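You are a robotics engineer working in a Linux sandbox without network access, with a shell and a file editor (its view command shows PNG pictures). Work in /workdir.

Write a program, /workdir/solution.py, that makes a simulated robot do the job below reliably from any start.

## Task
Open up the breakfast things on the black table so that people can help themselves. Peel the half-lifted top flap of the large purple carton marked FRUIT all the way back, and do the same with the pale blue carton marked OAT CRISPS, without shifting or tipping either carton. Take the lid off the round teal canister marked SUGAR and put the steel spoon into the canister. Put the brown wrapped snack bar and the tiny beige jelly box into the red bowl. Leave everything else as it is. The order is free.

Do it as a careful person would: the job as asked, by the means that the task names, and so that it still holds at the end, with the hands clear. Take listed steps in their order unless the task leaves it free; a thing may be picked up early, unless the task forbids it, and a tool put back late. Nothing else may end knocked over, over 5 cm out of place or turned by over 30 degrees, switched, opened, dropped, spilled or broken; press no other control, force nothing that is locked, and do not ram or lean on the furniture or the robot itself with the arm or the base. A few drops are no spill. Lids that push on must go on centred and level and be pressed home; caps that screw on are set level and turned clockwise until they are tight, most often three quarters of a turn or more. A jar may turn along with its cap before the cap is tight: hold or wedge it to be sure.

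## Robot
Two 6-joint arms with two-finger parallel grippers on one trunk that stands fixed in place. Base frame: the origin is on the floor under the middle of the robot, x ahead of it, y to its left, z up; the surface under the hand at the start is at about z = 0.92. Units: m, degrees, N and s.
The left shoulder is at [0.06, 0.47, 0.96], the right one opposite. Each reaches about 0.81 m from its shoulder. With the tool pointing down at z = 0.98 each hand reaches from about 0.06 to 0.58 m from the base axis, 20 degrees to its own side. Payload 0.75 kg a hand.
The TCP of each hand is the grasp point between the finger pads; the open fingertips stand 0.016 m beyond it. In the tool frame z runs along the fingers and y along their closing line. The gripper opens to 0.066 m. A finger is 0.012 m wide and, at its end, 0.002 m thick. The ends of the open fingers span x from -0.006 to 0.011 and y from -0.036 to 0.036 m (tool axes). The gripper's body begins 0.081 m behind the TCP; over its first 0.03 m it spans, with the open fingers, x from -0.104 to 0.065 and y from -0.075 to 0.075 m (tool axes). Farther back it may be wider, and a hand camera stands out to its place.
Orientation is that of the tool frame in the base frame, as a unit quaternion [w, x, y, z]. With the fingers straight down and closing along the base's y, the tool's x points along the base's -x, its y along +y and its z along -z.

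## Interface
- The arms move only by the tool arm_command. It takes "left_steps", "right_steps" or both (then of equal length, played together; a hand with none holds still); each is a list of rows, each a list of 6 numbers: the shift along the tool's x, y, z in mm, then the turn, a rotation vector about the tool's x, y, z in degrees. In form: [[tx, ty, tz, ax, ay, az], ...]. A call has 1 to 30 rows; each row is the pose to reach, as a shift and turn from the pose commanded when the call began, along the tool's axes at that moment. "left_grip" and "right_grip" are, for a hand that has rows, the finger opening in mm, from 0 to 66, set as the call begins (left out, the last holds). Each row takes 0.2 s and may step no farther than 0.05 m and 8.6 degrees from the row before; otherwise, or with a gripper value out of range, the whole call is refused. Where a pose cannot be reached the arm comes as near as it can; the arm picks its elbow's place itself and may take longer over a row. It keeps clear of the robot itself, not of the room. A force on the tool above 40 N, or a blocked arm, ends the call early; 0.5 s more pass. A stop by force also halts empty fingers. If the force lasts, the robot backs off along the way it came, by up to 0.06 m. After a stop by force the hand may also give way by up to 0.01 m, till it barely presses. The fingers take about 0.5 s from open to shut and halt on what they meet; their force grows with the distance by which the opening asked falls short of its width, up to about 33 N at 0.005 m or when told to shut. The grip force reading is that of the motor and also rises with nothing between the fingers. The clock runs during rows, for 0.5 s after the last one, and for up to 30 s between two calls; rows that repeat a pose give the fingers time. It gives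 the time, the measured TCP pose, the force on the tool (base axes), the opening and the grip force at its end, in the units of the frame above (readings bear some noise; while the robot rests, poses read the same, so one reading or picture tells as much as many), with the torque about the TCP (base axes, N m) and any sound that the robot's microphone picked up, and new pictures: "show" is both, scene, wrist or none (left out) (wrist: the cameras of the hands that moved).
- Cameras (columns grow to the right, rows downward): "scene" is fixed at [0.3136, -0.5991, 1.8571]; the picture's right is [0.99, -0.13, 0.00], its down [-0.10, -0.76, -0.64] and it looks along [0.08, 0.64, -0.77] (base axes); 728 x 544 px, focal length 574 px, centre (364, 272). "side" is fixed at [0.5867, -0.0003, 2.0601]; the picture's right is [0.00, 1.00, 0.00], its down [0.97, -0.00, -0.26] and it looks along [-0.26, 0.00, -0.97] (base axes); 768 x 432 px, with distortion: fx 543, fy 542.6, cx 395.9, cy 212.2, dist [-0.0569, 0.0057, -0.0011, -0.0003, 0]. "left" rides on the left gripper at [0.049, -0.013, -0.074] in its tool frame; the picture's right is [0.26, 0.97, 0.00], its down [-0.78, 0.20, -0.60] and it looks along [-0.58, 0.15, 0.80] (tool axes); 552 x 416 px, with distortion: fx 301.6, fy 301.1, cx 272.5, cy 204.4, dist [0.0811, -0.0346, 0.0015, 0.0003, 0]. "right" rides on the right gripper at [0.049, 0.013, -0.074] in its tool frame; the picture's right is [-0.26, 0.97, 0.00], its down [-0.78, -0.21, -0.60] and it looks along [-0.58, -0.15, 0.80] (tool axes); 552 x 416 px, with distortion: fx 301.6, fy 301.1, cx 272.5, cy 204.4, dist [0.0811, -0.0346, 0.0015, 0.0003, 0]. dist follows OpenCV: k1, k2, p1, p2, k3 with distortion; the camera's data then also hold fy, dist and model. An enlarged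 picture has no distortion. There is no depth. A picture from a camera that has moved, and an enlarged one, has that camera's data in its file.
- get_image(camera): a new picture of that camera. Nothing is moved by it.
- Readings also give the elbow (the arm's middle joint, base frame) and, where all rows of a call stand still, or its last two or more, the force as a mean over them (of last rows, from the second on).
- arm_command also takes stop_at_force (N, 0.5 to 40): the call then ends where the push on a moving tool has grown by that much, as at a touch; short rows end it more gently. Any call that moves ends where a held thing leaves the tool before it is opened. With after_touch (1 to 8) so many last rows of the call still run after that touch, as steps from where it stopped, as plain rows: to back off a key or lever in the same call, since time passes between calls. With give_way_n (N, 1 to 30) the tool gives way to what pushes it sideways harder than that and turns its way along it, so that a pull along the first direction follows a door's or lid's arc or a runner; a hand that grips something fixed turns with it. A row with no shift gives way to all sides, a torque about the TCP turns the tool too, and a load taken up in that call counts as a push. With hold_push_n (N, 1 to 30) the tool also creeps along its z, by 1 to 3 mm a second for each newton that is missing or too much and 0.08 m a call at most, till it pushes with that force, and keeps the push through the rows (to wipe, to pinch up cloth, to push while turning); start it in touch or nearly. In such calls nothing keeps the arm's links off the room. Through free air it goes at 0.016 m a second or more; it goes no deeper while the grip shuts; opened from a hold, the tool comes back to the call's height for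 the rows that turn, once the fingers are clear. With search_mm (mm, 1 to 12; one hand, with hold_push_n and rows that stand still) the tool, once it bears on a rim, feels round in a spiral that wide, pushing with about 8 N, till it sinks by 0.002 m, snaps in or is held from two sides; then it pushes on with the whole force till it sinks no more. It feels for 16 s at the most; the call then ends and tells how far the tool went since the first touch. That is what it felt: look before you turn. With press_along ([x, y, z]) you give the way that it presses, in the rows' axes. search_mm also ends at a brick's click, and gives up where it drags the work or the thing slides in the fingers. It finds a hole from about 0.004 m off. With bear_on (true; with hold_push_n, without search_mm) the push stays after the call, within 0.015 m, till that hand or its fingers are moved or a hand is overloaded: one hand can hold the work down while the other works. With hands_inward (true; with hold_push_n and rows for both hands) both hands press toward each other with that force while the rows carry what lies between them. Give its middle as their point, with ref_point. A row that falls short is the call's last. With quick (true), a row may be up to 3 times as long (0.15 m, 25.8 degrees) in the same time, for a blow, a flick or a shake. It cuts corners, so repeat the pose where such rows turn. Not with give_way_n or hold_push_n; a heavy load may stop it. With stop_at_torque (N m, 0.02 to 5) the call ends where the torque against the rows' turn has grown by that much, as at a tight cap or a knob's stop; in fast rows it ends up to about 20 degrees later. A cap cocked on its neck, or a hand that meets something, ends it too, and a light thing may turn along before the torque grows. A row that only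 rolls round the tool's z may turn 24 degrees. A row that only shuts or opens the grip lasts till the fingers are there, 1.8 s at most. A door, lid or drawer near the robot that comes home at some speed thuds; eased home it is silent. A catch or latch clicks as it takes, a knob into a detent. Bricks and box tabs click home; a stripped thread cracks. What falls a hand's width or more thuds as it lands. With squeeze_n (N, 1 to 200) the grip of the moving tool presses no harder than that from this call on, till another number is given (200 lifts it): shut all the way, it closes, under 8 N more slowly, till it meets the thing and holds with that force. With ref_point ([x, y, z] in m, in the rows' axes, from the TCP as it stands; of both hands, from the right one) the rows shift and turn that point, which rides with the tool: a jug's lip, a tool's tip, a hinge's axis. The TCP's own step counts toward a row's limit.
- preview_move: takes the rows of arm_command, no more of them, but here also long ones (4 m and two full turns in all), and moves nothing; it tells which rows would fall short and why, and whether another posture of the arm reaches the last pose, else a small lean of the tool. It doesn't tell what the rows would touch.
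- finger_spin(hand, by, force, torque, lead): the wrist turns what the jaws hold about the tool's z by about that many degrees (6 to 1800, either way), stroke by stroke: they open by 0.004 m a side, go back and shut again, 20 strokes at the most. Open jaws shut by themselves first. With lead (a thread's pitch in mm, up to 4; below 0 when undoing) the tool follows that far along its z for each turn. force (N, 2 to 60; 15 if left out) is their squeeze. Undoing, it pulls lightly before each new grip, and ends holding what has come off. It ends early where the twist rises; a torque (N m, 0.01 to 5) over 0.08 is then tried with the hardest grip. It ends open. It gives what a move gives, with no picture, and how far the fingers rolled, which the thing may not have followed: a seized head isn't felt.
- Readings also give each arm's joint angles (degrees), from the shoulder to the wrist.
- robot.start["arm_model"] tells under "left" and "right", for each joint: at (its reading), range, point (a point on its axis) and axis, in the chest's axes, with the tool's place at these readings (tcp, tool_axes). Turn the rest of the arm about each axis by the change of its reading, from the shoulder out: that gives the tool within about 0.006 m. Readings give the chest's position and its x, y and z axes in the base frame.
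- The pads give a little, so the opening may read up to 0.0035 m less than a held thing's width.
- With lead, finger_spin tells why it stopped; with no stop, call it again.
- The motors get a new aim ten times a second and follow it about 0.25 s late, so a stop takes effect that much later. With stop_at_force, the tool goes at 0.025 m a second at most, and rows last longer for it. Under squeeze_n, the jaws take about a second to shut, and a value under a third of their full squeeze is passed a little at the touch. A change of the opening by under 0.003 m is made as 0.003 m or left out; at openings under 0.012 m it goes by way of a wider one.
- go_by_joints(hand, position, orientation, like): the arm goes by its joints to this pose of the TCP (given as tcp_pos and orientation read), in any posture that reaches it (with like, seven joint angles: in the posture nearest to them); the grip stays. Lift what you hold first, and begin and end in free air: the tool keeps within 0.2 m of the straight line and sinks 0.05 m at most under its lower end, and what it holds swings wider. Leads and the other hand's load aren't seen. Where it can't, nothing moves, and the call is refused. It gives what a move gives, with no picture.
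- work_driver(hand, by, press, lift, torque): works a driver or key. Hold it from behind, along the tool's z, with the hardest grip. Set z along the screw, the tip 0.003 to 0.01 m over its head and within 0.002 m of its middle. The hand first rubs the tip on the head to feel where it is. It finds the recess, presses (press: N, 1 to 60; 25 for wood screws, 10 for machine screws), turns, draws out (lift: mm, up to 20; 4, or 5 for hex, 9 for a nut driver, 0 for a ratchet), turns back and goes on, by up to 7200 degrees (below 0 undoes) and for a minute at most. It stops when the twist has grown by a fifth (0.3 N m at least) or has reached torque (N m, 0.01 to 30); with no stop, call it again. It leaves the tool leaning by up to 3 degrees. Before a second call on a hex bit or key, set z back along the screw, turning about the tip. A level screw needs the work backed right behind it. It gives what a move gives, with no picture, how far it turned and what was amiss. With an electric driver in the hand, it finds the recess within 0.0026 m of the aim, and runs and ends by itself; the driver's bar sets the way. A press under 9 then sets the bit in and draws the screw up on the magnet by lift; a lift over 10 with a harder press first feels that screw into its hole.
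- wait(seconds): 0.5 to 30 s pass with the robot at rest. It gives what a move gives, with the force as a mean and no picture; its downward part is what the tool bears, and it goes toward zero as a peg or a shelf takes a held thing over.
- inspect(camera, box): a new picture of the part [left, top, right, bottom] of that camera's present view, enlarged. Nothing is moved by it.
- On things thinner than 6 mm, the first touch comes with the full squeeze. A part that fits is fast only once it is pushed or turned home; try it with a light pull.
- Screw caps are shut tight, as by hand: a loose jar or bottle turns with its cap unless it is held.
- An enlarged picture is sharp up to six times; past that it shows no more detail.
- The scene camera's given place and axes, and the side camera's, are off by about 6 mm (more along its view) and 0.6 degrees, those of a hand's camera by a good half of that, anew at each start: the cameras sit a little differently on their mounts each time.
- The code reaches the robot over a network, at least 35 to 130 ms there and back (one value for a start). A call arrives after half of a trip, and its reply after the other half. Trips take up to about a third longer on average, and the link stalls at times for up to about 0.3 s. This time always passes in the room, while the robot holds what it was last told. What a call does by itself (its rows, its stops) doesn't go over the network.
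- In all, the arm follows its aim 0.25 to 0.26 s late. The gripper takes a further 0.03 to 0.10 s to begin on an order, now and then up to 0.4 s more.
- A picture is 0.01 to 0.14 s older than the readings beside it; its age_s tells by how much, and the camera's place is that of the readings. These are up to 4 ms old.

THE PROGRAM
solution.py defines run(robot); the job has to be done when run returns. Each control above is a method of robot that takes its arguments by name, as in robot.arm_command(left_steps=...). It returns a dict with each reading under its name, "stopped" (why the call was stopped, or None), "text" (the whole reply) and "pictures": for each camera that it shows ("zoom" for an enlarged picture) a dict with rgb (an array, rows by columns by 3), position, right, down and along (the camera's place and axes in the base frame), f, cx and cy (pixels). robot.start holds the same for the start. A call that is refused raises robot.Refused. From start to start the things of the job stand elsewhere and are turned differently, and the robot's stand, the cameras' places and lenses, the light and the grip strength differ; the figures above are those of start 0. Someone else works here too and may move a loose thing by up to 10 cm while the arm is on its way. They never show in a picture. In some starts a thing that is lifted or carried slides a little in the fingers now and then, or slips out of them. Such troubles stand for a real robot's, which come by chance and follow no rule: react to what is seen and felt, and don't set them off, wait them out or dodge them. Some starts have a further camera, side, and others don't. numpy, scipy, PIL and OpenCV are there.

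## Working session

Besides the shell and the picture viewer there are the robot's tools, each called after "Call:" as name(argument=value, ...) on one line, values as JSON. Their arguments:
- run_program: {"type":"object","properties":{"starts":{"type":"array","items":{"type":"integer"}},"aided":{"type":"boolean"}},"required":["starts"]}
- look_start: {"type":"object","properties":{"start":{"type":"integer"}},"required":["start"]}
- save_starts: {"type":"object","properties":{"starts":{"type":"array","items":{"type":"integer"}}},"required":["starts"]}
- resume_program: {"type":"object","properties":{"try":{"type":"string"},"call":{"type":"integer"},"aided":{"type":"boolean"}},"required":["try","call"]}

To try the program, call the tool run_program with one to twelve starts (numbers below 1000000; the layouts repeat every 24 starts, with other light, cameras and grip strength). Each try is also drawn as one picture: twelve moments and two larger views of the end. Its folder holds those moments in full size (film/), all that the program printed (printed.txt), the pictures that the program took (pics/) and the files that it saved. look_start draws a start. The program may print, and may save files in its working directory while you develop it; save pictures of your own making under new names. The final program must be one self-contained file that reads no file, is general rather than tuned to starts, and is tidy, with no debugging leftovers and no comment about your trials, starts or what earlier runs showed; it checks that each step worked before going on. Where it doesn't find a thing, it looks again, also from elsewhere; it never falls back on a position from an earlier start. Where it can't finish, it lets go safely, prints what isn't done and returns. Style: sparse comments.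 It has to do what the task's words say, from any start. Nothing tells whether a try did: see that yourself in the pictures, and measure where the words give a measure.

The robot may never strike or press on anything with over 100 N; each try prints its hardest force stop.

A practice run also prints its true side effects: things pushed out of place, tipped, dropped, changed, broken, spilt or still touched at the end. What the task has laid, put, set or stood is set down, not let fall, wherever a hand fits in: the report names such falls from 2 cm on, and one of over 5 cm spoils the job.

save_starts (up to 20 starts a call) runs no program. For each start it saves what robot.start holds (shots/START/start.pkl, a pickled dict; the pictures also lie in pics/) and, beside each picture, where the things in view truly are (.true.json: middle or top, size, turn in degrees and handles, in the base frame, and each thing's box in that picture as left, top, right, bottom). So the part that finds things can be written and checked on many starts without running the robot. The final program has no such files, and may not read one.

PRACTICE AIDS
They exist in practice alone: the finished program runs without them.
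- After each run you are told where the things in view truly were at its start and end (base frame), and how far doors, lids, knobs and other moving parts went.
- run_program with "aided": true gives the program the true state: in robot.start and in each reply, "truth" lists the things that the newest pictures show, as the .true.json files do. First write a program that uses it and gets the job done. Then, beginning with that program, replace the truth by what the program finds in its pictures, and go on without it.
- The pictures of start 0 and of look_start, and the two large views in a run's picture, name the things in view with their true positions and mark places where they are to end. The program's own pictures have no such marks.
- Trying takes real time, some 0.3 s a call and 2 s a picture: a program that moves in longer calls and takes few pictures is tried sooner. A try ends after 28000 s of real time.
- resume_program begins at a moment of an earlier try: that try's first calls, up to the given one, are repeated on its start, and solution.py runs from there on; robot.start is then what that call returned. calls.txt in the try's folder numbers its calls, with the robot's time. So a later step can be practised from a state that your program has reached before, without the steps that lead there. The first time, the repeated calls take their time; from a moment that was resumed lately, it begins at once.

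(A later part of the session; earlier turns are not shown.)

```bash
cd /workdir && ls && cat dev/e15.py && wc -l src/*
```

```text
dev
pics
runs
shots
solution.py
src
start0
view
def run(robot):
    """dev: lid and spoon only; the spoon is lifted in a weak grip, so that it pivots"""
    R=dev(robot);J=Job(R);line,grip=Arm.line,Arm.grip
    def tl(): T=R.truth['spoon'];return 't%d y%d %s'%(T.get('tilt',0),T['yaw'],T['centre'])
    def weak(arm,*a,**k):
        w=J.held and J.held[0].name=='spoon' and k.get('stride')==0.015
        if w: grip(arm,0,5)
        line(arm,*a,**k)
        if w: grip(arm,0,200);print('lifted',tl())
    def g(arm,o,f=200):
        if f==2 : print(' before',tl())
        grip(arm,o,f)
        if f==2 : print(' after',tl(),arm.opening,R.last['left_grasp_force'])
    Arm.line,Arm.grip=weak,g
    J.survey();J.attempt('lid');J.attempt('spoon');print(J.spoon_in);J.park(J.arm)
  100 src/a_head.py
  115 src/b_things.py
  183 src/c_view.py
  110 src/d_find.py
   52 src/e_kinematics.py
  296 src/f_arm.py
  232 src/g_world.py
  212 src/h_plan.py
  372 src/i_job.py
 1672 total
```

Call:
run_program(starts=[108,110,10,3], aided=true)

```text
start 108: the program ran to its end; ended at 165 s after 135 calls; force stops 0; side effects: pastry box flap was not taken as far as it goes; oat box flap was not taken as far as it goes; picture: runs/031_start108/film.png
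truly, at the start (base frame, m): pastry box flap middle [0.569, 0.13, 1.13], turned to 39.6 degrees (shut 0.0, open 170.0); oat cereal box flap middle [0.569, -0.12, 1.135], turned to 39.8 degrees (shut 0.0, open 170.0); canister middle [0.369, 0.059, 0.987], turned -79.0 degrees; spoon middle [0.379, 0.319, 0.929], turned -115.0 degrees; snack bar middle [0.382, -0.261, 0.931], turned -106.0 degrees; bowl middle [0.381, -0.096, 0.946], turned 94.0 degrees; jelly box middle [0.49, -0.304, 0.945], turned -10.0 degrees; raisin box middle [0.397, -0.738, 0.987], turned 0.0 degrees; sponge middle [0.62, -0.445, 0.936]; can of soup middle [0.528, -0.74, 0.975], turned -70.0 degrees; camera power brick middle [0.645, 0.435, 0.935], turned -90.0 degrees; shortbread box middle [0.633, -0.625, 0.957], turned -87.0 degrees; right table drawer middle [0.475, -0.53, 0.781], slid to 0.0 (shut 0.0, open 0.33); lid middle [0.369, 0.059, 1.063], turned -79.0 degrees; pastry pack middle [0.578, 0.184, 0.994], turned -90.0 degrees; camera mains cord middle [0.466, 0.524, 0.761]
truly, at the end (base frame, m): pastry box flap middle [0.569, 0.13, 1.13], turned to 39.6 degrees (shut 0.0, open 170.0); oat cereal box flap middle [0.569, -0.12, 1.135], turned to 39.8 degrees (shut 0.0, open 170.0); canister middle [0.369, 0.059, 0.987], turned -79.0 degrees; spoon middle [0.387, 0.028, 1.016], turned 130.0 degrees; snack bar middle [0.382, -0.261, 0.931], turned -106.0 degrees; bowl middle [0.381, -0.096, 0.946], turned 94.0 degrees; jelly box middle [0.49, -0.304, 0.945], turned -10.0 degrees; raisin box middle [0.397, -0.738, 0.987], turned 0.0 degrees; lid middle [0.53, 0.317, 0.942], turned -39.0 degrees; sponge middle [0.62, -0.445, 0.936]; can of soup middle [0.528, -0.74, 0.975],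 turned -70.0 degrees; camera power brick middle [0.645, 0.435, 0.935], turned -90.0 degrees; shortbread box middle [0.633, -0.625, 0.957], turned -87.0 degrees; right table drawer middle [0.475, -0.53, 0.781], slid to 0.0 (shut 0.0, open 0.33); pastry pack middle [0.578, 0.184, 0.994], turned -90.0 degrees; camera mains cord middle [0.466, 0.524, 0.761]
truly, parts that move: pastry box flap turns from 0 (shut) to 170 (open) degrees: 39.6 at the start, 39.6 to 39.6 on the way, 39.6 at the end; oat cereal box flap turns from 0 (shut) to 170 (open) degrees: 39.8 at the start, 39.8 to 39.8 on the way, 39.8 at the end; right table drawer slides from 0 (shut) to 330 (open) mm: 0 at the start, 0 to 0 on the way, 0 at the end; left table drawer slides from 0 (shut) to 330 (open) mm: 0 at the start, 0 to 0 on the way, 0 at the end
lifted t33 y-114 [0.39, 0.335, 0.971]
 before t118 y-60 [0.379, 0.043, 1.189]
 after t99 y-61 [0.371, 0.055, 1.186] 0.0105 2.6
 before t99 y-61 [0.371, 0.055, 1.186]
 after t99 y-61 [0.371, 0.055, 1.186] 0.0105 3.2
True

start 110: the program ran to its end; ended at 193 s after 150 calls; force stops 0; side effects: pastry box flap was not taken as far as it goes; oat box flap was not taken as far as it goes; picture: runs/031_start110/film.png
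truly, at the start (base frame, m): pastry box flap middle [0.602, 0.103, 1.13], turned to 39.6 degrees (shut 0.0, open 170.0); oat cereal box flap middle [0.602, -0.147, 1.135], turned to 39.8 degrees (shut 0.0, open 170.0); canister middle [0.425, 0.034, 0.987], turned -165.0 degrees; spoon middle [0.458, 0.192, 0.929], turned -40.0 degrees; snack bar middle [0.437, -0.284, 0.931], turned 100.0 degrees; bowl middle [0.44, -0.117, 0.946], turned -90.0 degrees; jelly box middle [0.505, -0.362, 0.945], turned 65.0 degrees; sponge middle [0.62, -0.545, 0.936]; raisin box middle [0.397, -0.838, 0.987], turned 0.0 degrees; camera power brick middle [0.645, 0.335, 0.935], turned -90.0 degrees; camera mains cord middle [0.466, 0.424, 0.761]; right table drawer middle [0.475, -0.63, 0.781], slid to 0.0 (shut 0.0, open 0.33)
truly, at the end (base frame, m): pastry box flap middle [0.602, 0.103, 1.13], turned to 39.6 degrees (shut 0.0, open 170.0); oat cereal box flap middle [0.602, -0.147, 1.135], turned to 39.8 degrees (shut 0.0, open 170.0); canister middle [0.425, 0.033, 0.987], turned -165.0 degrees; spoon middle [0.453, 0.003, 1.018], turned 152.0 degrees; snack bar middle [0.437, -0.284, 0.931], turned 100.0 degrees; bowl middle [0.44, -0.117, 0.946], turned -90.0 degrees; jelly box middle [0.505, -0.362, 0.945], turned 65.0 degrees; lid middle [0.438, 0.336, 0.942], turned -143.0 degrees; sponge middle [0.62, -0.545, 0.936]; raisin box middle [0.397, -0.838, 0.987], turned 0.0 degrees; camera mains cord middle [0.466, 0.424, 0.761]; camera power brick middle [0.645, 0.335, 0.935], turned -90.0 degrees; right table drawer middle [0.475, -0.63, 0.781], slid to 0.0 (shut 0.0, open 0.33)
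truly, parts that move: pastry box flap turns from 0 (shut) to 170 (open) degrees: 39.6 at the start, 39.6 to 39.6 on the way, 39.6 at the end; oat cereal box flap turns from 0 (shut) to 170 (open) degrees: 39.8 at the start, 39.8 to 39.8 on the way, 39.8 at the end; right table drawer slides from 0 (shut) to 330 (open) mm: 0 at the start, 0 to 0 on the way, 0 at the end; left table drawer slides from 0 (shut) to 330 (open) mm: 0 at the start, 0 to 0 on the way, 0 at the end
lifted t33 y-40 [0.447, 0.202, 0.971]
Setback: the canister is not in view
 before t119 y-44 [0.443, 0.021, 1.196]
 after t113 y-45 [0.439, 0.022, 1.195] 0.0105 3.8
 before t113 y-45 [0.439, 0.022, 1.195]
 after t113 y-45 [0.439, 0.022, 1.195] 0.0105 4.4
True

start 10: the program ran to its end; ended at 434 s after 289 calls; force stops 0; side effects: pastry box flap was not taken as far as it goes; oat box flap was not taken as far as it goes; picture: runs/031_start10/film.png
truly, at the start (base frame, m): pastry box flap middle [0.552, 0.099, 1.13], turned to 39.6 degrees (shut 0.0, open 170.0); oat cereal box flap middle [0.552, -0.151, 1.135], turned to 39.8 degrees (shut 0.0, open 170.0); canister middle [0.362, 0.041, 0.987], turned 130.0 degrees; spoon middle [0.342, 0.276, 0.929], turned 158.0 degrees; snack bar middle [0.378, -0.337, 0.931], turned -118.0 degrees; bowl middle [0.362, -0.144, 0.946], turned 98.0 degrees; jelly box middle [0.6, -0.306, 0.945], turned -18.0 degrees; raisin box middle [0.347, -0.688, 0.987], turned 0.0 degrees; can of soup middle [0.478, -0.69, 0.975], turned -70.0 degrees; sponge middle [0.57, -0.395, 0.936]; shortbread box middle [0.583, -0.575, 0.957], turned -87.0 degrees; camera power brick middle [0.595, 0.485, 0.935], turned -90.0 degrees; rice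 cake box middle [0.365, -0.816, 1.005], turned -96.0 degrees; right table drawer middle [0.425, -0.48, 0.781], slid to 0.0 (shut 0.0, open 0.33); pastry pack middle [0.539, 0.153, 0.994], turned -90.0 degrees; camera mains cord middle [0.416, 0.574, 0.761]
truly, at the end (base frame, m): pastry box flap middle [0.553, 0.098, 1.13], turned to 39.4 degrees (shut 0.0, open 170.0); oat cereal box flap middle [0.552, -0.151, 1.135], turned to 39.8 degrees (shut 0.0, open 170.0); canister middle [0.362, 0.041, 0.987], turned 130.0 degrees; spoon middle [0.37, 0.172, 0.929], turned 129.0 degrees; snack bar middle [0.378, -0.337, 0.931], turned -118.0 degrees; bowl middle [0.362, -0.144, 0.946], turned 98.0 degrees; jelly box middle [0.6, -0.306, 0.945], turned -18.0 degrees; raisin box middle [0.347, -0.688, 0.987], turned 0.0 degrees; lid middle [0.478, 0.358, 0.942], turned 170.0 degrees; can of soup middle [0.478, -0.69, 0.975], turned -70.0 degrees; sponge middle [0.57, -0.395, 0.936]; shortbread box middle [0.583, -0.575, 0.957], turned -87.0 degrees; camera power brick middle [0.595, 0.485, 0.935], turned -90.0 degrees; rice cake box middle [0.365, -0.816, 1.005], turned -96.0 degrees; right table drawer middle [0.425, -0.48, 0.781], slid to 0.0 (shut 0.0, open 0.33); camera mains cord middle [0.416, 0.574, 0.761]
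truly, parts that move: pastry box flap turns from 0 (shut) to 170 (open) degrees: 39.6 at the start, 39.4 to 39.6 on the way, 39.4 at the end; oat cereal box flap turns from 0 (shut) to 170 (open) degrees: 39.8 at the start, 39.8 to 39.8 on the way, 39.8 at the end; right table drawer slides from 0 (shut) to 330 (open) mm: 0 at the start, 0 to 0 on the way, 0 at the end; left table drawer slides from 0 (shut) to 330 (open) mm: 0 at the start, 0 to 0 on the way, 0 at the end
lifted t91 y161 [0.357, 0.266, 0.968]
 before t95 y-49 [0.387, 0.002, 1.196]
 after t17 y129 [0.376, 0.174, 0.929] 0.0 17.7
 before t17 y129 [0.376, 0.174, 0.929]
 after t17 y129 [0.376, 0.174, 0.929] 0.0 18.4
Setback: the spoon has slipped
lifted t92 y124 [0.363, 0.196, 0.998]
Setback: something is in the way of the spoon
Setback: something is in the way of the spoon
Setback: something is in the way of the spoon
Setback: something is in the way of the spoon
Setback: something is in the way of the spoon
False

start 3: the program ran to its end; ended at 173 s after 137 calls; force stops 0; side effects: pastry box flap was not taken as far as it goes; oat box flap was not taken as far as it goes; picture: runs/031_start3/film.png
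truly, at the start (base frame, m): pastry box flap middle [0.552, 0.194, 1.13], turned to 39.6 degrees (shut 0.0, open 170.0); oat cereal box flap middle [0.552, -0.056, 1.135], turned to 39.8 degrees (shut 0.0, open 170.0); canister middle [0.417, 0.153, 0.987], turned 3.0 degrees; spoon middle [0.401, 0.288, 0.929], turned 4.0 degrees; snack bar middle [0.314, -0.204, 0.931], turned -140.0 degrees; bowl middle [0.384, -0.049, 0.946], turned 166.0 degrees; jelly box middle [0.606, -0.251, 0.945], turned 79.0 degrees; sponge middle [0.57, -0.495, 0.936]; lid middle [0.417, 0.153, 1.063], turned 3.0 degrees; raisin box middle [0.347, -0.788, 0.987], turned 0.0 degrees; camera power brick middle [0.595, 0.385, 0.935], turned -90.0 degrees; pastry pack middle [0.561, 0.248, 0.994], turned -90.0 degrees; shortbread box middle [0.583, -0.675, 0.957], turned -87.0 degrees; pastry box middle [0.55, 0.194, 1.015], turned -90.0 degrees; can of soup middle [0.478, -0.79, 0.975], turned -70.0 degrees; right table drawer middle [0.425, -0.58, 0.781], slid to 0.0 (shut 0.0, open 0.33)
truly, at the end (base frame, m): pastry box flap middle [0.552, 0.194, 1.13], turned to 39.6 degrees (shut 0.0, open 170.0); oat cereal box flap middle [0.552, -0.056, 1.135], turned to 39.8 degrees (shut 0.0, open 170.0); canister middle [0.418, 0.154, 0.987], turned 3.0 degrees; spoon middle [0.444, 0.127, 1.016], turned 133.0 degrees; snack bar middle [0.314, -0.204, 0.931], turned -140.0 degrees; bowl middle [0.384, -0.049, 0.946], turned 166.0 degrees; jelly box middle [0.606, -0.251, 0.945], turned 79.0 degrees; lid middle [0.36, 0.394, 0.942], turned 22.0 degrees; sponge middle [0.57, -0.495, 0.936]; raisin box middle [0.347, -0.788, 0.987], turned 0.0 degrees; camera power brick middle [0.595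, 0.385, 0.935], turned -90.0 degrees; pastry pack middle [0.561, 0.248, 0.994], turned -90.0 degrees; pastry box middle [0.55, 0.194, 1.015], turned -90.0 degrees; shortbread box middle [0.583, -0.675, 0.957], turned -87.0 degrees; can of soup middle [0.478, -0.79, 0.975], turned -70.0 degrees; right table drawer middle [0.425, -0.58, 0.781], slid to 0.0 (shut 0.0, open 0.33)
truly, parts that move: pastry box flap turns from 0 (shut) to 170 (open) degrees: 39.6 at the start, 39.6 to 39.6 on the way, 39.6 at the end; oat cereal box flap turns from 0 (shut) to 170 (open) degrees: 39.8 at the start, 39.8 to 39.8 on the way, 39.8 at the end; right table drawer slides from 0 (shut) to 330 (open) mm: 0 at the start, 0 to 0 on the way, 0 at the end; left table drawer slides from 0 (shut) to 330 (open) mm: 0 at the start, 0 to 0 on the way, 0 at the end
lifted t32 y4 [0.382, 0.286, 0.97]
 before t115 y-45 [0.43, 0.14, 1.18]
 after t101 y-41 [0.424, 0.151, 1.177] 0.0107 3.7
 before t101 y-41 [0.424, 0.151, 1.177]
 after t101 y-41 [0.424, 0.151, 1.176] 0.0107 3.6
True
```

```bash
cd /workdir && cat src/i_job.py
```

```text
# ---------------------------------------------------------------- the job

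# Poses of the left hand to look from, as x, y, z, azimuth, pitch and roll; the right hand mirrors them.
SURVEY = [(0.21, 0.28, 1.22, -35, 80, 0), (0.32, 0.41, 1.24, -35, 70, 60), (0.36, 0.36, 1.23, 10, 75, 100)]
SEARCH = [(0.33, 0.17, 1.24, -45, 65, 0), (0.5, 0.33, 1.24, -15, 60, 0), (0.48, 0.42, 1.24, -5, 62, 80)]
HANDS = {'bar': 'right', 'jelly': 'right', 'oat': 'right', 'fruit': 'left', 'lid': 'left', 'spoon': 'left'}
GOALS = {'bar': ('bowl', 'jelly'), 'jelly': ('bowl', 'bar'), 'lid': ('table',), 'spoon': ('canister',)}
TASKS = {'bar': 'snack bar into the bowl', 'jelly': 'jelly box into the bowl', 'oat': 'flap of the oat carton',
         'fruit': 'flap of the fruit carton', 'lid': 'lid off the canister onto the table', 'spoon': 'spoon into the canister'}
SQUEEZE = {'jelly': 2.5, 'bar': 14}
ROUNDS, TRIES = 3, 6


class Job:
    def __init__(self, robot):
        self.robot, self.world = robot, World(robot)
        self.things, self.arms = self.world.things, self.world.arms
        self.arm, self.held, self.clutter = self.arms['right'], None, None
        self.unsure, self.missed, self.spoon_in = set(), {}, False
        self.deeper = dict.fromkeys(CARTONS, 0.0)

    def done(self, name):
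        thing = self.things.get(name)
        if name == 'spoon':
            return self.spoon_in
        if name in self.unsure or self.held or self.mark(name) != name:
            return False
        if name == 'lid':
            return thing is None or not thing.inside
        if name in CARTONS:
            return thing is not None and thing.flap > FLAP_OPEN - (3 if self.deeper[name] < 0.0035 else 9) * DEG
        return thing is not None and thing.inside == 'bowl'

    def mark(self, name):
        """The thing to watch for a step: the lid counts as part of the canister until it has been lifted."""
        return 'canister' if name == 'lid' and self.things.get('canister', self.world.models['canister']).covered else name

    def park(self, arm):
        if norm(arm.read - arm.home) > 0.2:
            arm.travel(arm.home + arm.error[:6])

    def use(self, arm):
        if arm is not self.arm:
            self.park(self.arm)
        self.arm = arm

    # Looking

    def study(self, views, names):
        found = self.world.study(views, names)
        self.unsure -= set(found)
        return found

    def snaps(self, *cameras):
        return [self.world.snap(name) for name in (*cameras, *self.world.fixed)]

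    def tour(self, poses):
        """Views of the table from the fixed cameras and from both hands."""
        self.park(self.arm)
        views = self.snaps()
        for arm in [self.arm] if self.held else self.arms.values():
            self.use(arm)
            for x, y, z, azimuth, pitch, roll in poses:
                axes = pointing(azimuth * arm.side * DEG, pitch * DEG, roll * arm.side * DEG)
                arm.travel(arm.solve(np.array([x, y * arm.side, z]), axes))
                views.append(self.world.snap(arm.name))
        return views

    def survey(self):
        views = self.tour(SURVEY)
        for arm in self.arms.values():
            arm.find_lens([view for view in views if view.camera is arm])
        names = set(COLOUR) - {'lid'}
        missing = names - set(self.study(views, names))
        if missing:
            self.study(self.tour(SEARCH), missing)
        self.clutter = self.world.clutter(views, 0.066)

    def glance(self):
        """Let the fixed cameras tell whether anything has been moved."""
        before = {name: thing for name, thing in self.things.items() if not thing.inside and name not in self.unsure}
        self.world.study(self.snaps(), before)
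        moved = {name for name, thing in before.items() if not thing.near(self.things[name])}
        self.unsure |= {name for name, thing in self.things.items() if moved & {name, thing.inside}}

    def look(self, name, may_be_hidden=False):
        """Make sure that a thing is still where it was. One that was missed and then found there again is just hard to see."""
        before, views = self.things[name], self.snaps(self.arm.name)
        faint = name in self.missed and before.near(self.missed[name])
        if not self.study(views, [name]) and not faint and (not may_be_hidden or self.world.shown(before, views)):
            self.unsure.add(name)
            self.missed[name] = before
            raise Setback(f'the {name} is not in view')
        if not before.near(self.things[name]):
            for other in [each for each in self.things.values() if each.inside == name]:
                self.world.put(replace(other, pos=other.pos + self.things[name].pos - before.pos), 0.005)
            raise Setback(f'the {name} has moved')

    def face(self, thing, axes=None):
        """Bring the hand's camera to where it sees the whole thing, if possible with these tool axes."""
        arm, points = self.arm, thing.outline()
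        choices = [(abs(pitch - 75) / 200 + abs(roll) / 1000, pointing(arm.bearing(thing.pos), pitch * DEG, roll * DEG))
                   for pitch in (35, 50, 65, 80) for roll in range(-150, 151, 50)]
        if axes is not None:
            choices = [(norm(turn_vector(each @ axes.T)) / 5, each) for each in [axes] + [each for _, each in choices]]
        arm.travel(arm.vantage(points[::len(points) // 30 + 1], choices, (thing.name, thing.inside)))

    def find(self, name):
        """Look again for a thing whose place is in doubt: from close by, then from all around."""
        if name in self.things and name not in self.unsure:
            return
        last = self.things.get(name, self.world.models[name])
        if in_work_area(last.pos, 0.05):
            if norm(last.pos - self.arm.shoulder) > 0.72 and not self.held:
                self.use(min(self.arms.values(), key=lambda arm: norm(last.pos - arm.shoulder)))
            self.face(self.things.get(last.inside, last))
            if name in self.study(self.snaps(self.arm.name), [name, last.inside]):
                return
        if name not in (*LANDMARKS, *CARTONS):
            self.world.lose(last)
        if not any(self.study(self.tour(poses), [name]) for poses in (SURVEY, SEARCH)):
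            self.unsure.discard(name)
            raise Impasse(f'the {name} was not found')

    def check_spoon(self):
        """Look into the canister, from several sides if need be, for a spoon that was last held near it."""
        pos = self.things['canister'].pos
        if 'spoon' in self.things or norm(self.world.models['spoon'].pos - pos) > 0.16:
            return
        self.things['canister'].with_spoon = True
        mouth = replace(self.world.models['lid'], name='canister', covered=False, pos=pos + UP * 0.03)
        for roll in (0, 90, -90):
            self.face(mouth, pointing(self.arm.bearing(pos), 75 * DEG, roll * DEG) if roll else None)
            views = self.snaps(self.arm.name)
            self.spoon_in = bool(self.study(views, ['canister'])) and self.world.shows_handle(views[0])
            if self.spoon_in:
                return
        self.things['canister'].with_spoon = False

    def verify(self, name):
        """Settle all doubts about the things of a step and about those that may be in its way."""
        for vessel in set(GOALS.get(name, ())[:1]) - {'table'}:
            self.find(vessel)
        if name == 'spoon':
            self.check_spoon()
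        if not self.done(name):
            self.find(self.mark(name))
        for other in sorted(self.unsure & set(self.things)):
            self.find(other)

    # The flaps

    def open_flap(self, name, style):
        arm = self.arm
        arm.travel(arm.solve(*flap_poses(arm, self.things[name], style)[0]))
        self.look(name)
        arm.glide(*flap_poses(arm, self.things[name], style)[:2], 0.012)
        self.look(name)
        carton = self.things[name]
        poses = flap_poses(arm, carton, style)
        arm.grip(0)
        arm.settle(poses[1], 0.003)
        self.world.pushed.add(name)
        self.unsure.add(name)
        for start, end in zip(poses[1:-2], poses[2:-1]):
            arm.glide(start, end, 0.0055)
        for _ in range(9):
            pos, axes = arm.pose
            x, _, z = carton.local(pos + axes @ flap_tip(axes)[1]) - np.multiply(carton.size, [0.5, 0, 1])
            left = z - x * np.tan(np.pi - FLAP_OPEN) + 0.0009 + min(self.deeper[name], 0.003)
            if left < 0.0007:
                break
            arm.nod(min(left, 0.0035))
        self.things[name] = replace(carton, flap=FLAP_OPEN)
        arm.nod(-0.022)
        arm.line(arm.pose[0] + UP * 0.02 - axes[:, 2] * 0.03)
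        arm.travel(arm.solve(*poses[0]))
        self.look(name)
        short = FLAP_OPEN - self.things[name].flap
        if short < 18 * DEG:
            self.deeper[name] += np.clip(x * short, 0.001, 0.0025)

    # Taking and putting

    def target(self, name):
        if self.mark(name) == name:
            return self.things[name]
        return replace(self.world.models[name], pos=self.things['canister'].pos + UP * LID_SEAT, inside='canister')

    def rests(self, arm, thing, goal):
        if goal == 'table':
            return rests_on_table(arm, thing, *self.clutter)
        if goal == 'canister':
            return rests_in_canister(self.things[goal])
        other = self.things.get(GOALS[thing.name][1])
        return rests_in_bowl(thing, self.things[goal], other if other and other.inside else None)

    def pick(self, name, hold):
        arm, mark = self.arm, self.mark(name)
        if name == 'spoon':
            self.face(self.things[name], hold.poses(self.things[name])[0][1])
            self.look(mark)
        arm.travel(arm.solve(*hold.poses(self.target(name))[0]))
        self.look(mark)
        hover, grasp = hold.poses(self.target(name))
        arm.line(*hover)
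        arm.glide(hover, poses_between(hover, grasp, 2)[1], 0.012)
        self.look(mark)
        thing = self.target(name)
        hover, grasp = hold.poses(thing)
        half = poses_between(hover, grasp, 2)[1]
        arm.line(*half, grip=hold.opening)
        short = arm.glide(half, grasp, 0.005, 0.005)
        if short > (0.025 if name == 'lid' else 0.008):  # a lid may sit askew
            raise Setback(f'something is in the way to the {name}')
        if name in ('lid', 'spoon') and not short:
            arm.sink(grasp[0][2] - 0.0005)
        hold = replace(hold, point=hold.point + UP * np.minimum(arm.pose[0] - grasp[0], 0.005))
        self.held = thing, hold
        if name == 'jelly':
            arm.grip(0, 1)
        if not self.holding():
            raise Setback(f'the fingers missed the {name}')
        arm.load = hold.load(thing)
        self.world.lose(thing)
        if name == 'lid':
            self.things['canister'].covered = False
        arm.line(arm.pose[0] + UP * 0.022, stride=0.008)
        arm.line(*hover, stride=0.015)

    def holding(self):
        """Shut the fingers and tell whether the thing is between them."""
        name = self.held[0].name
        self.arm.grip(0, SQUEEZE.get(name, 200))
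        return self.arm.opening > (0.0008 if name == 'spoon' else 0.012)

    def let_go(self, wider):
        self.unsure.add(self.mark(self.held[0].name))
        self.arm.load, self.held = None, None
        self.arm.grip(self.arm.opening + wider)

    def place(self, thing, hold):
        arm, name, goal = self.arm, thing.name, GOALS[thing.name][0]
        if goal != 'table':
            if goal == 'canister' and not self.study(self.snaps(), [goal]):
                self.unsure.add(goal)
            self.find(goal)
        way, _ = best_rest(arm, thing, hold, self.rests(arm, thing, goal), GOALS[name])
        if way is None:
            goal = 'table'
            way, _ = best_rest(arm, thing, hold, self.rests(arm, thing, goal), (goal,))
        if way is None:
            raise Impasse(f'there is no way to put the {name} down')
        above, rest = way
        low = poses_between(above, rest, int(norm(above[0] - rest[0]) / 0.024))[-2]
        vessel = self.things.get(goal)

        def updated(pose):
            return pose if vessel is None else (pose[0] + self.things[goal].pos - vessel.pos, pose[1])

        arm.travel(arm.solve(*above))
        if vessel:
            self.look(goal, may_be_hidden=goal == 'canister')
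        arm.line(*updated(above))
        if goal == 'canister':
            for force in (2, 2, 200):  # a spoon that has turned in the fingers swings plumb in a light grip
                arm.grip(0, force)
        blocked = arm.glide(updated(above), updated(low), 0.012, 0.009)
        if vessel:
            self.look(goal, may_be_hidden=goal == 'canister')
        if blocked or arm.glide(updated(low), updated(rest), 0.0045, 0.005) > (0.03 if vessel else 0.008):
            points, clutter = self.clutter
            clutter[norm(points - hold.left(thing, *rest).pos) < 0.04] = 1
            raise Setback(f'something is in the way of the {name}')
        if not self.holding():
            raise Setback(f'the {name} has slipped')
        if goal == 'canister':
            self.world.lose(replace(thing, pos=vessel.pos))
        else:
            self.world.put(replace(hold.left(thing, *updated(rest)), inside=goal if vessel else ''))
        self.let_go(0.016 if goal == 'bowl' else 0.028)
        arm.line(*backed_off(*arm.pose), stride=0.012)

    def put_back(self):
        """Set down what is held: where it was taken, or else straight below."""
        arm, (thing, hold) = self.arm, self.held
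        hover, grasp = hold.poses(thing)
        if not self.insist(arm.travel, arm.solve(*hover)):
            grasp = np.r_[arm.pose[0][:2], grasp[0][2] - thing.pos[2] + TABLE], arm.pose[1]
        if self.held:
            self.safely(arm.glide, arm.pose, grasp, 0.006, 0.005)
            self.world.lose(hold.left(thing, *arm.pose))
            self.let_go(0.028)
            arm.withdraw()

    def recover(self):
        """After a setback: open the fingers if they have nothing to carry, and get clear."""
        arm = self.arm
        if self.held and (arm.load is None or not self.holding()):
            thing, hold = self.held
            if arm.load is not None:
                self.world.lose(hold.left(thing, *arm.pose))
            self.let_go(hold.opening - arm.opening)
        arm.withdraw()

    # The steps

    def plan(self, name):
        """Choose the arm for a step and return its way of doing it. A thing in an awkward place first goes to a better one."""
        arms = sorted(self.arms.values(), key=lambda arm: arm.name != HANDS[name])
        for goal, arm in product(dict.fromkeys([GOALS.get(name), ('table',)]), arms):
            if name in CARTONS:
                plan = flap_style(arm, self.things[name])
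            else:
                plan = best_hold(arm, self.target(name), self.rests(arm, self.target(name), goal[0]), goal)
            if plan:
                self.use(arm)
                return plan
        raise Impasse(f'neither arm can get at the {name}')

    def step(self, name):
        if not self.held:
            self.verify(name)
            if self.done(name):
                return
            (self.open_flap if name in CARTONS else self.pick)(name, self.plan(name))
        if self.held:
            self.place(*self.held)
        self.verify(name)

    def safely(self, action, *arguments):
        """Do something; returns the trouble that ended it, if any."""
        try:
            action(*arguments)
        except (Setback, self.robot.Refused) as trouble:
            print(f'Setback: {trouble}')
            return trouble

    def attempt(self, name):
        self.safely(self.use, self.arms[HANDS[name]])
        self.glance()
        for _ in range(TRIES):
            trouble = self.safely(self.step, name)
            if trouble:
                self.safely(self.recover)
            if self.done(name) or isinstance(trouble, Impasse):
                break
        if self.held:
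            self.safely(self.put_back)

    def insist(self, action, *arguments):
        for _ in range(3):
            if not self.safely(action, *arguments):
                return True
            self.safely(self.recover)
        return False

    def run(self):
        if self.insist(self.survey):
            for name in list(HANDS) * ROUNDS:
                if not self.done(name) and (name != 'spoon' or self.done('lid')):
                    self.attempt(name)
        for self.arm in self.arms.values():
            self.insist(self.park, self.arm)
        left = [task for name, task in TASKS.items() if not self.done(name) or name not in (*self.things, 'spoon')]
        print(f'Not done: {", ".join(left)}.' if left else 'All done.')


def run(robot):
    Job(robot).run()
```

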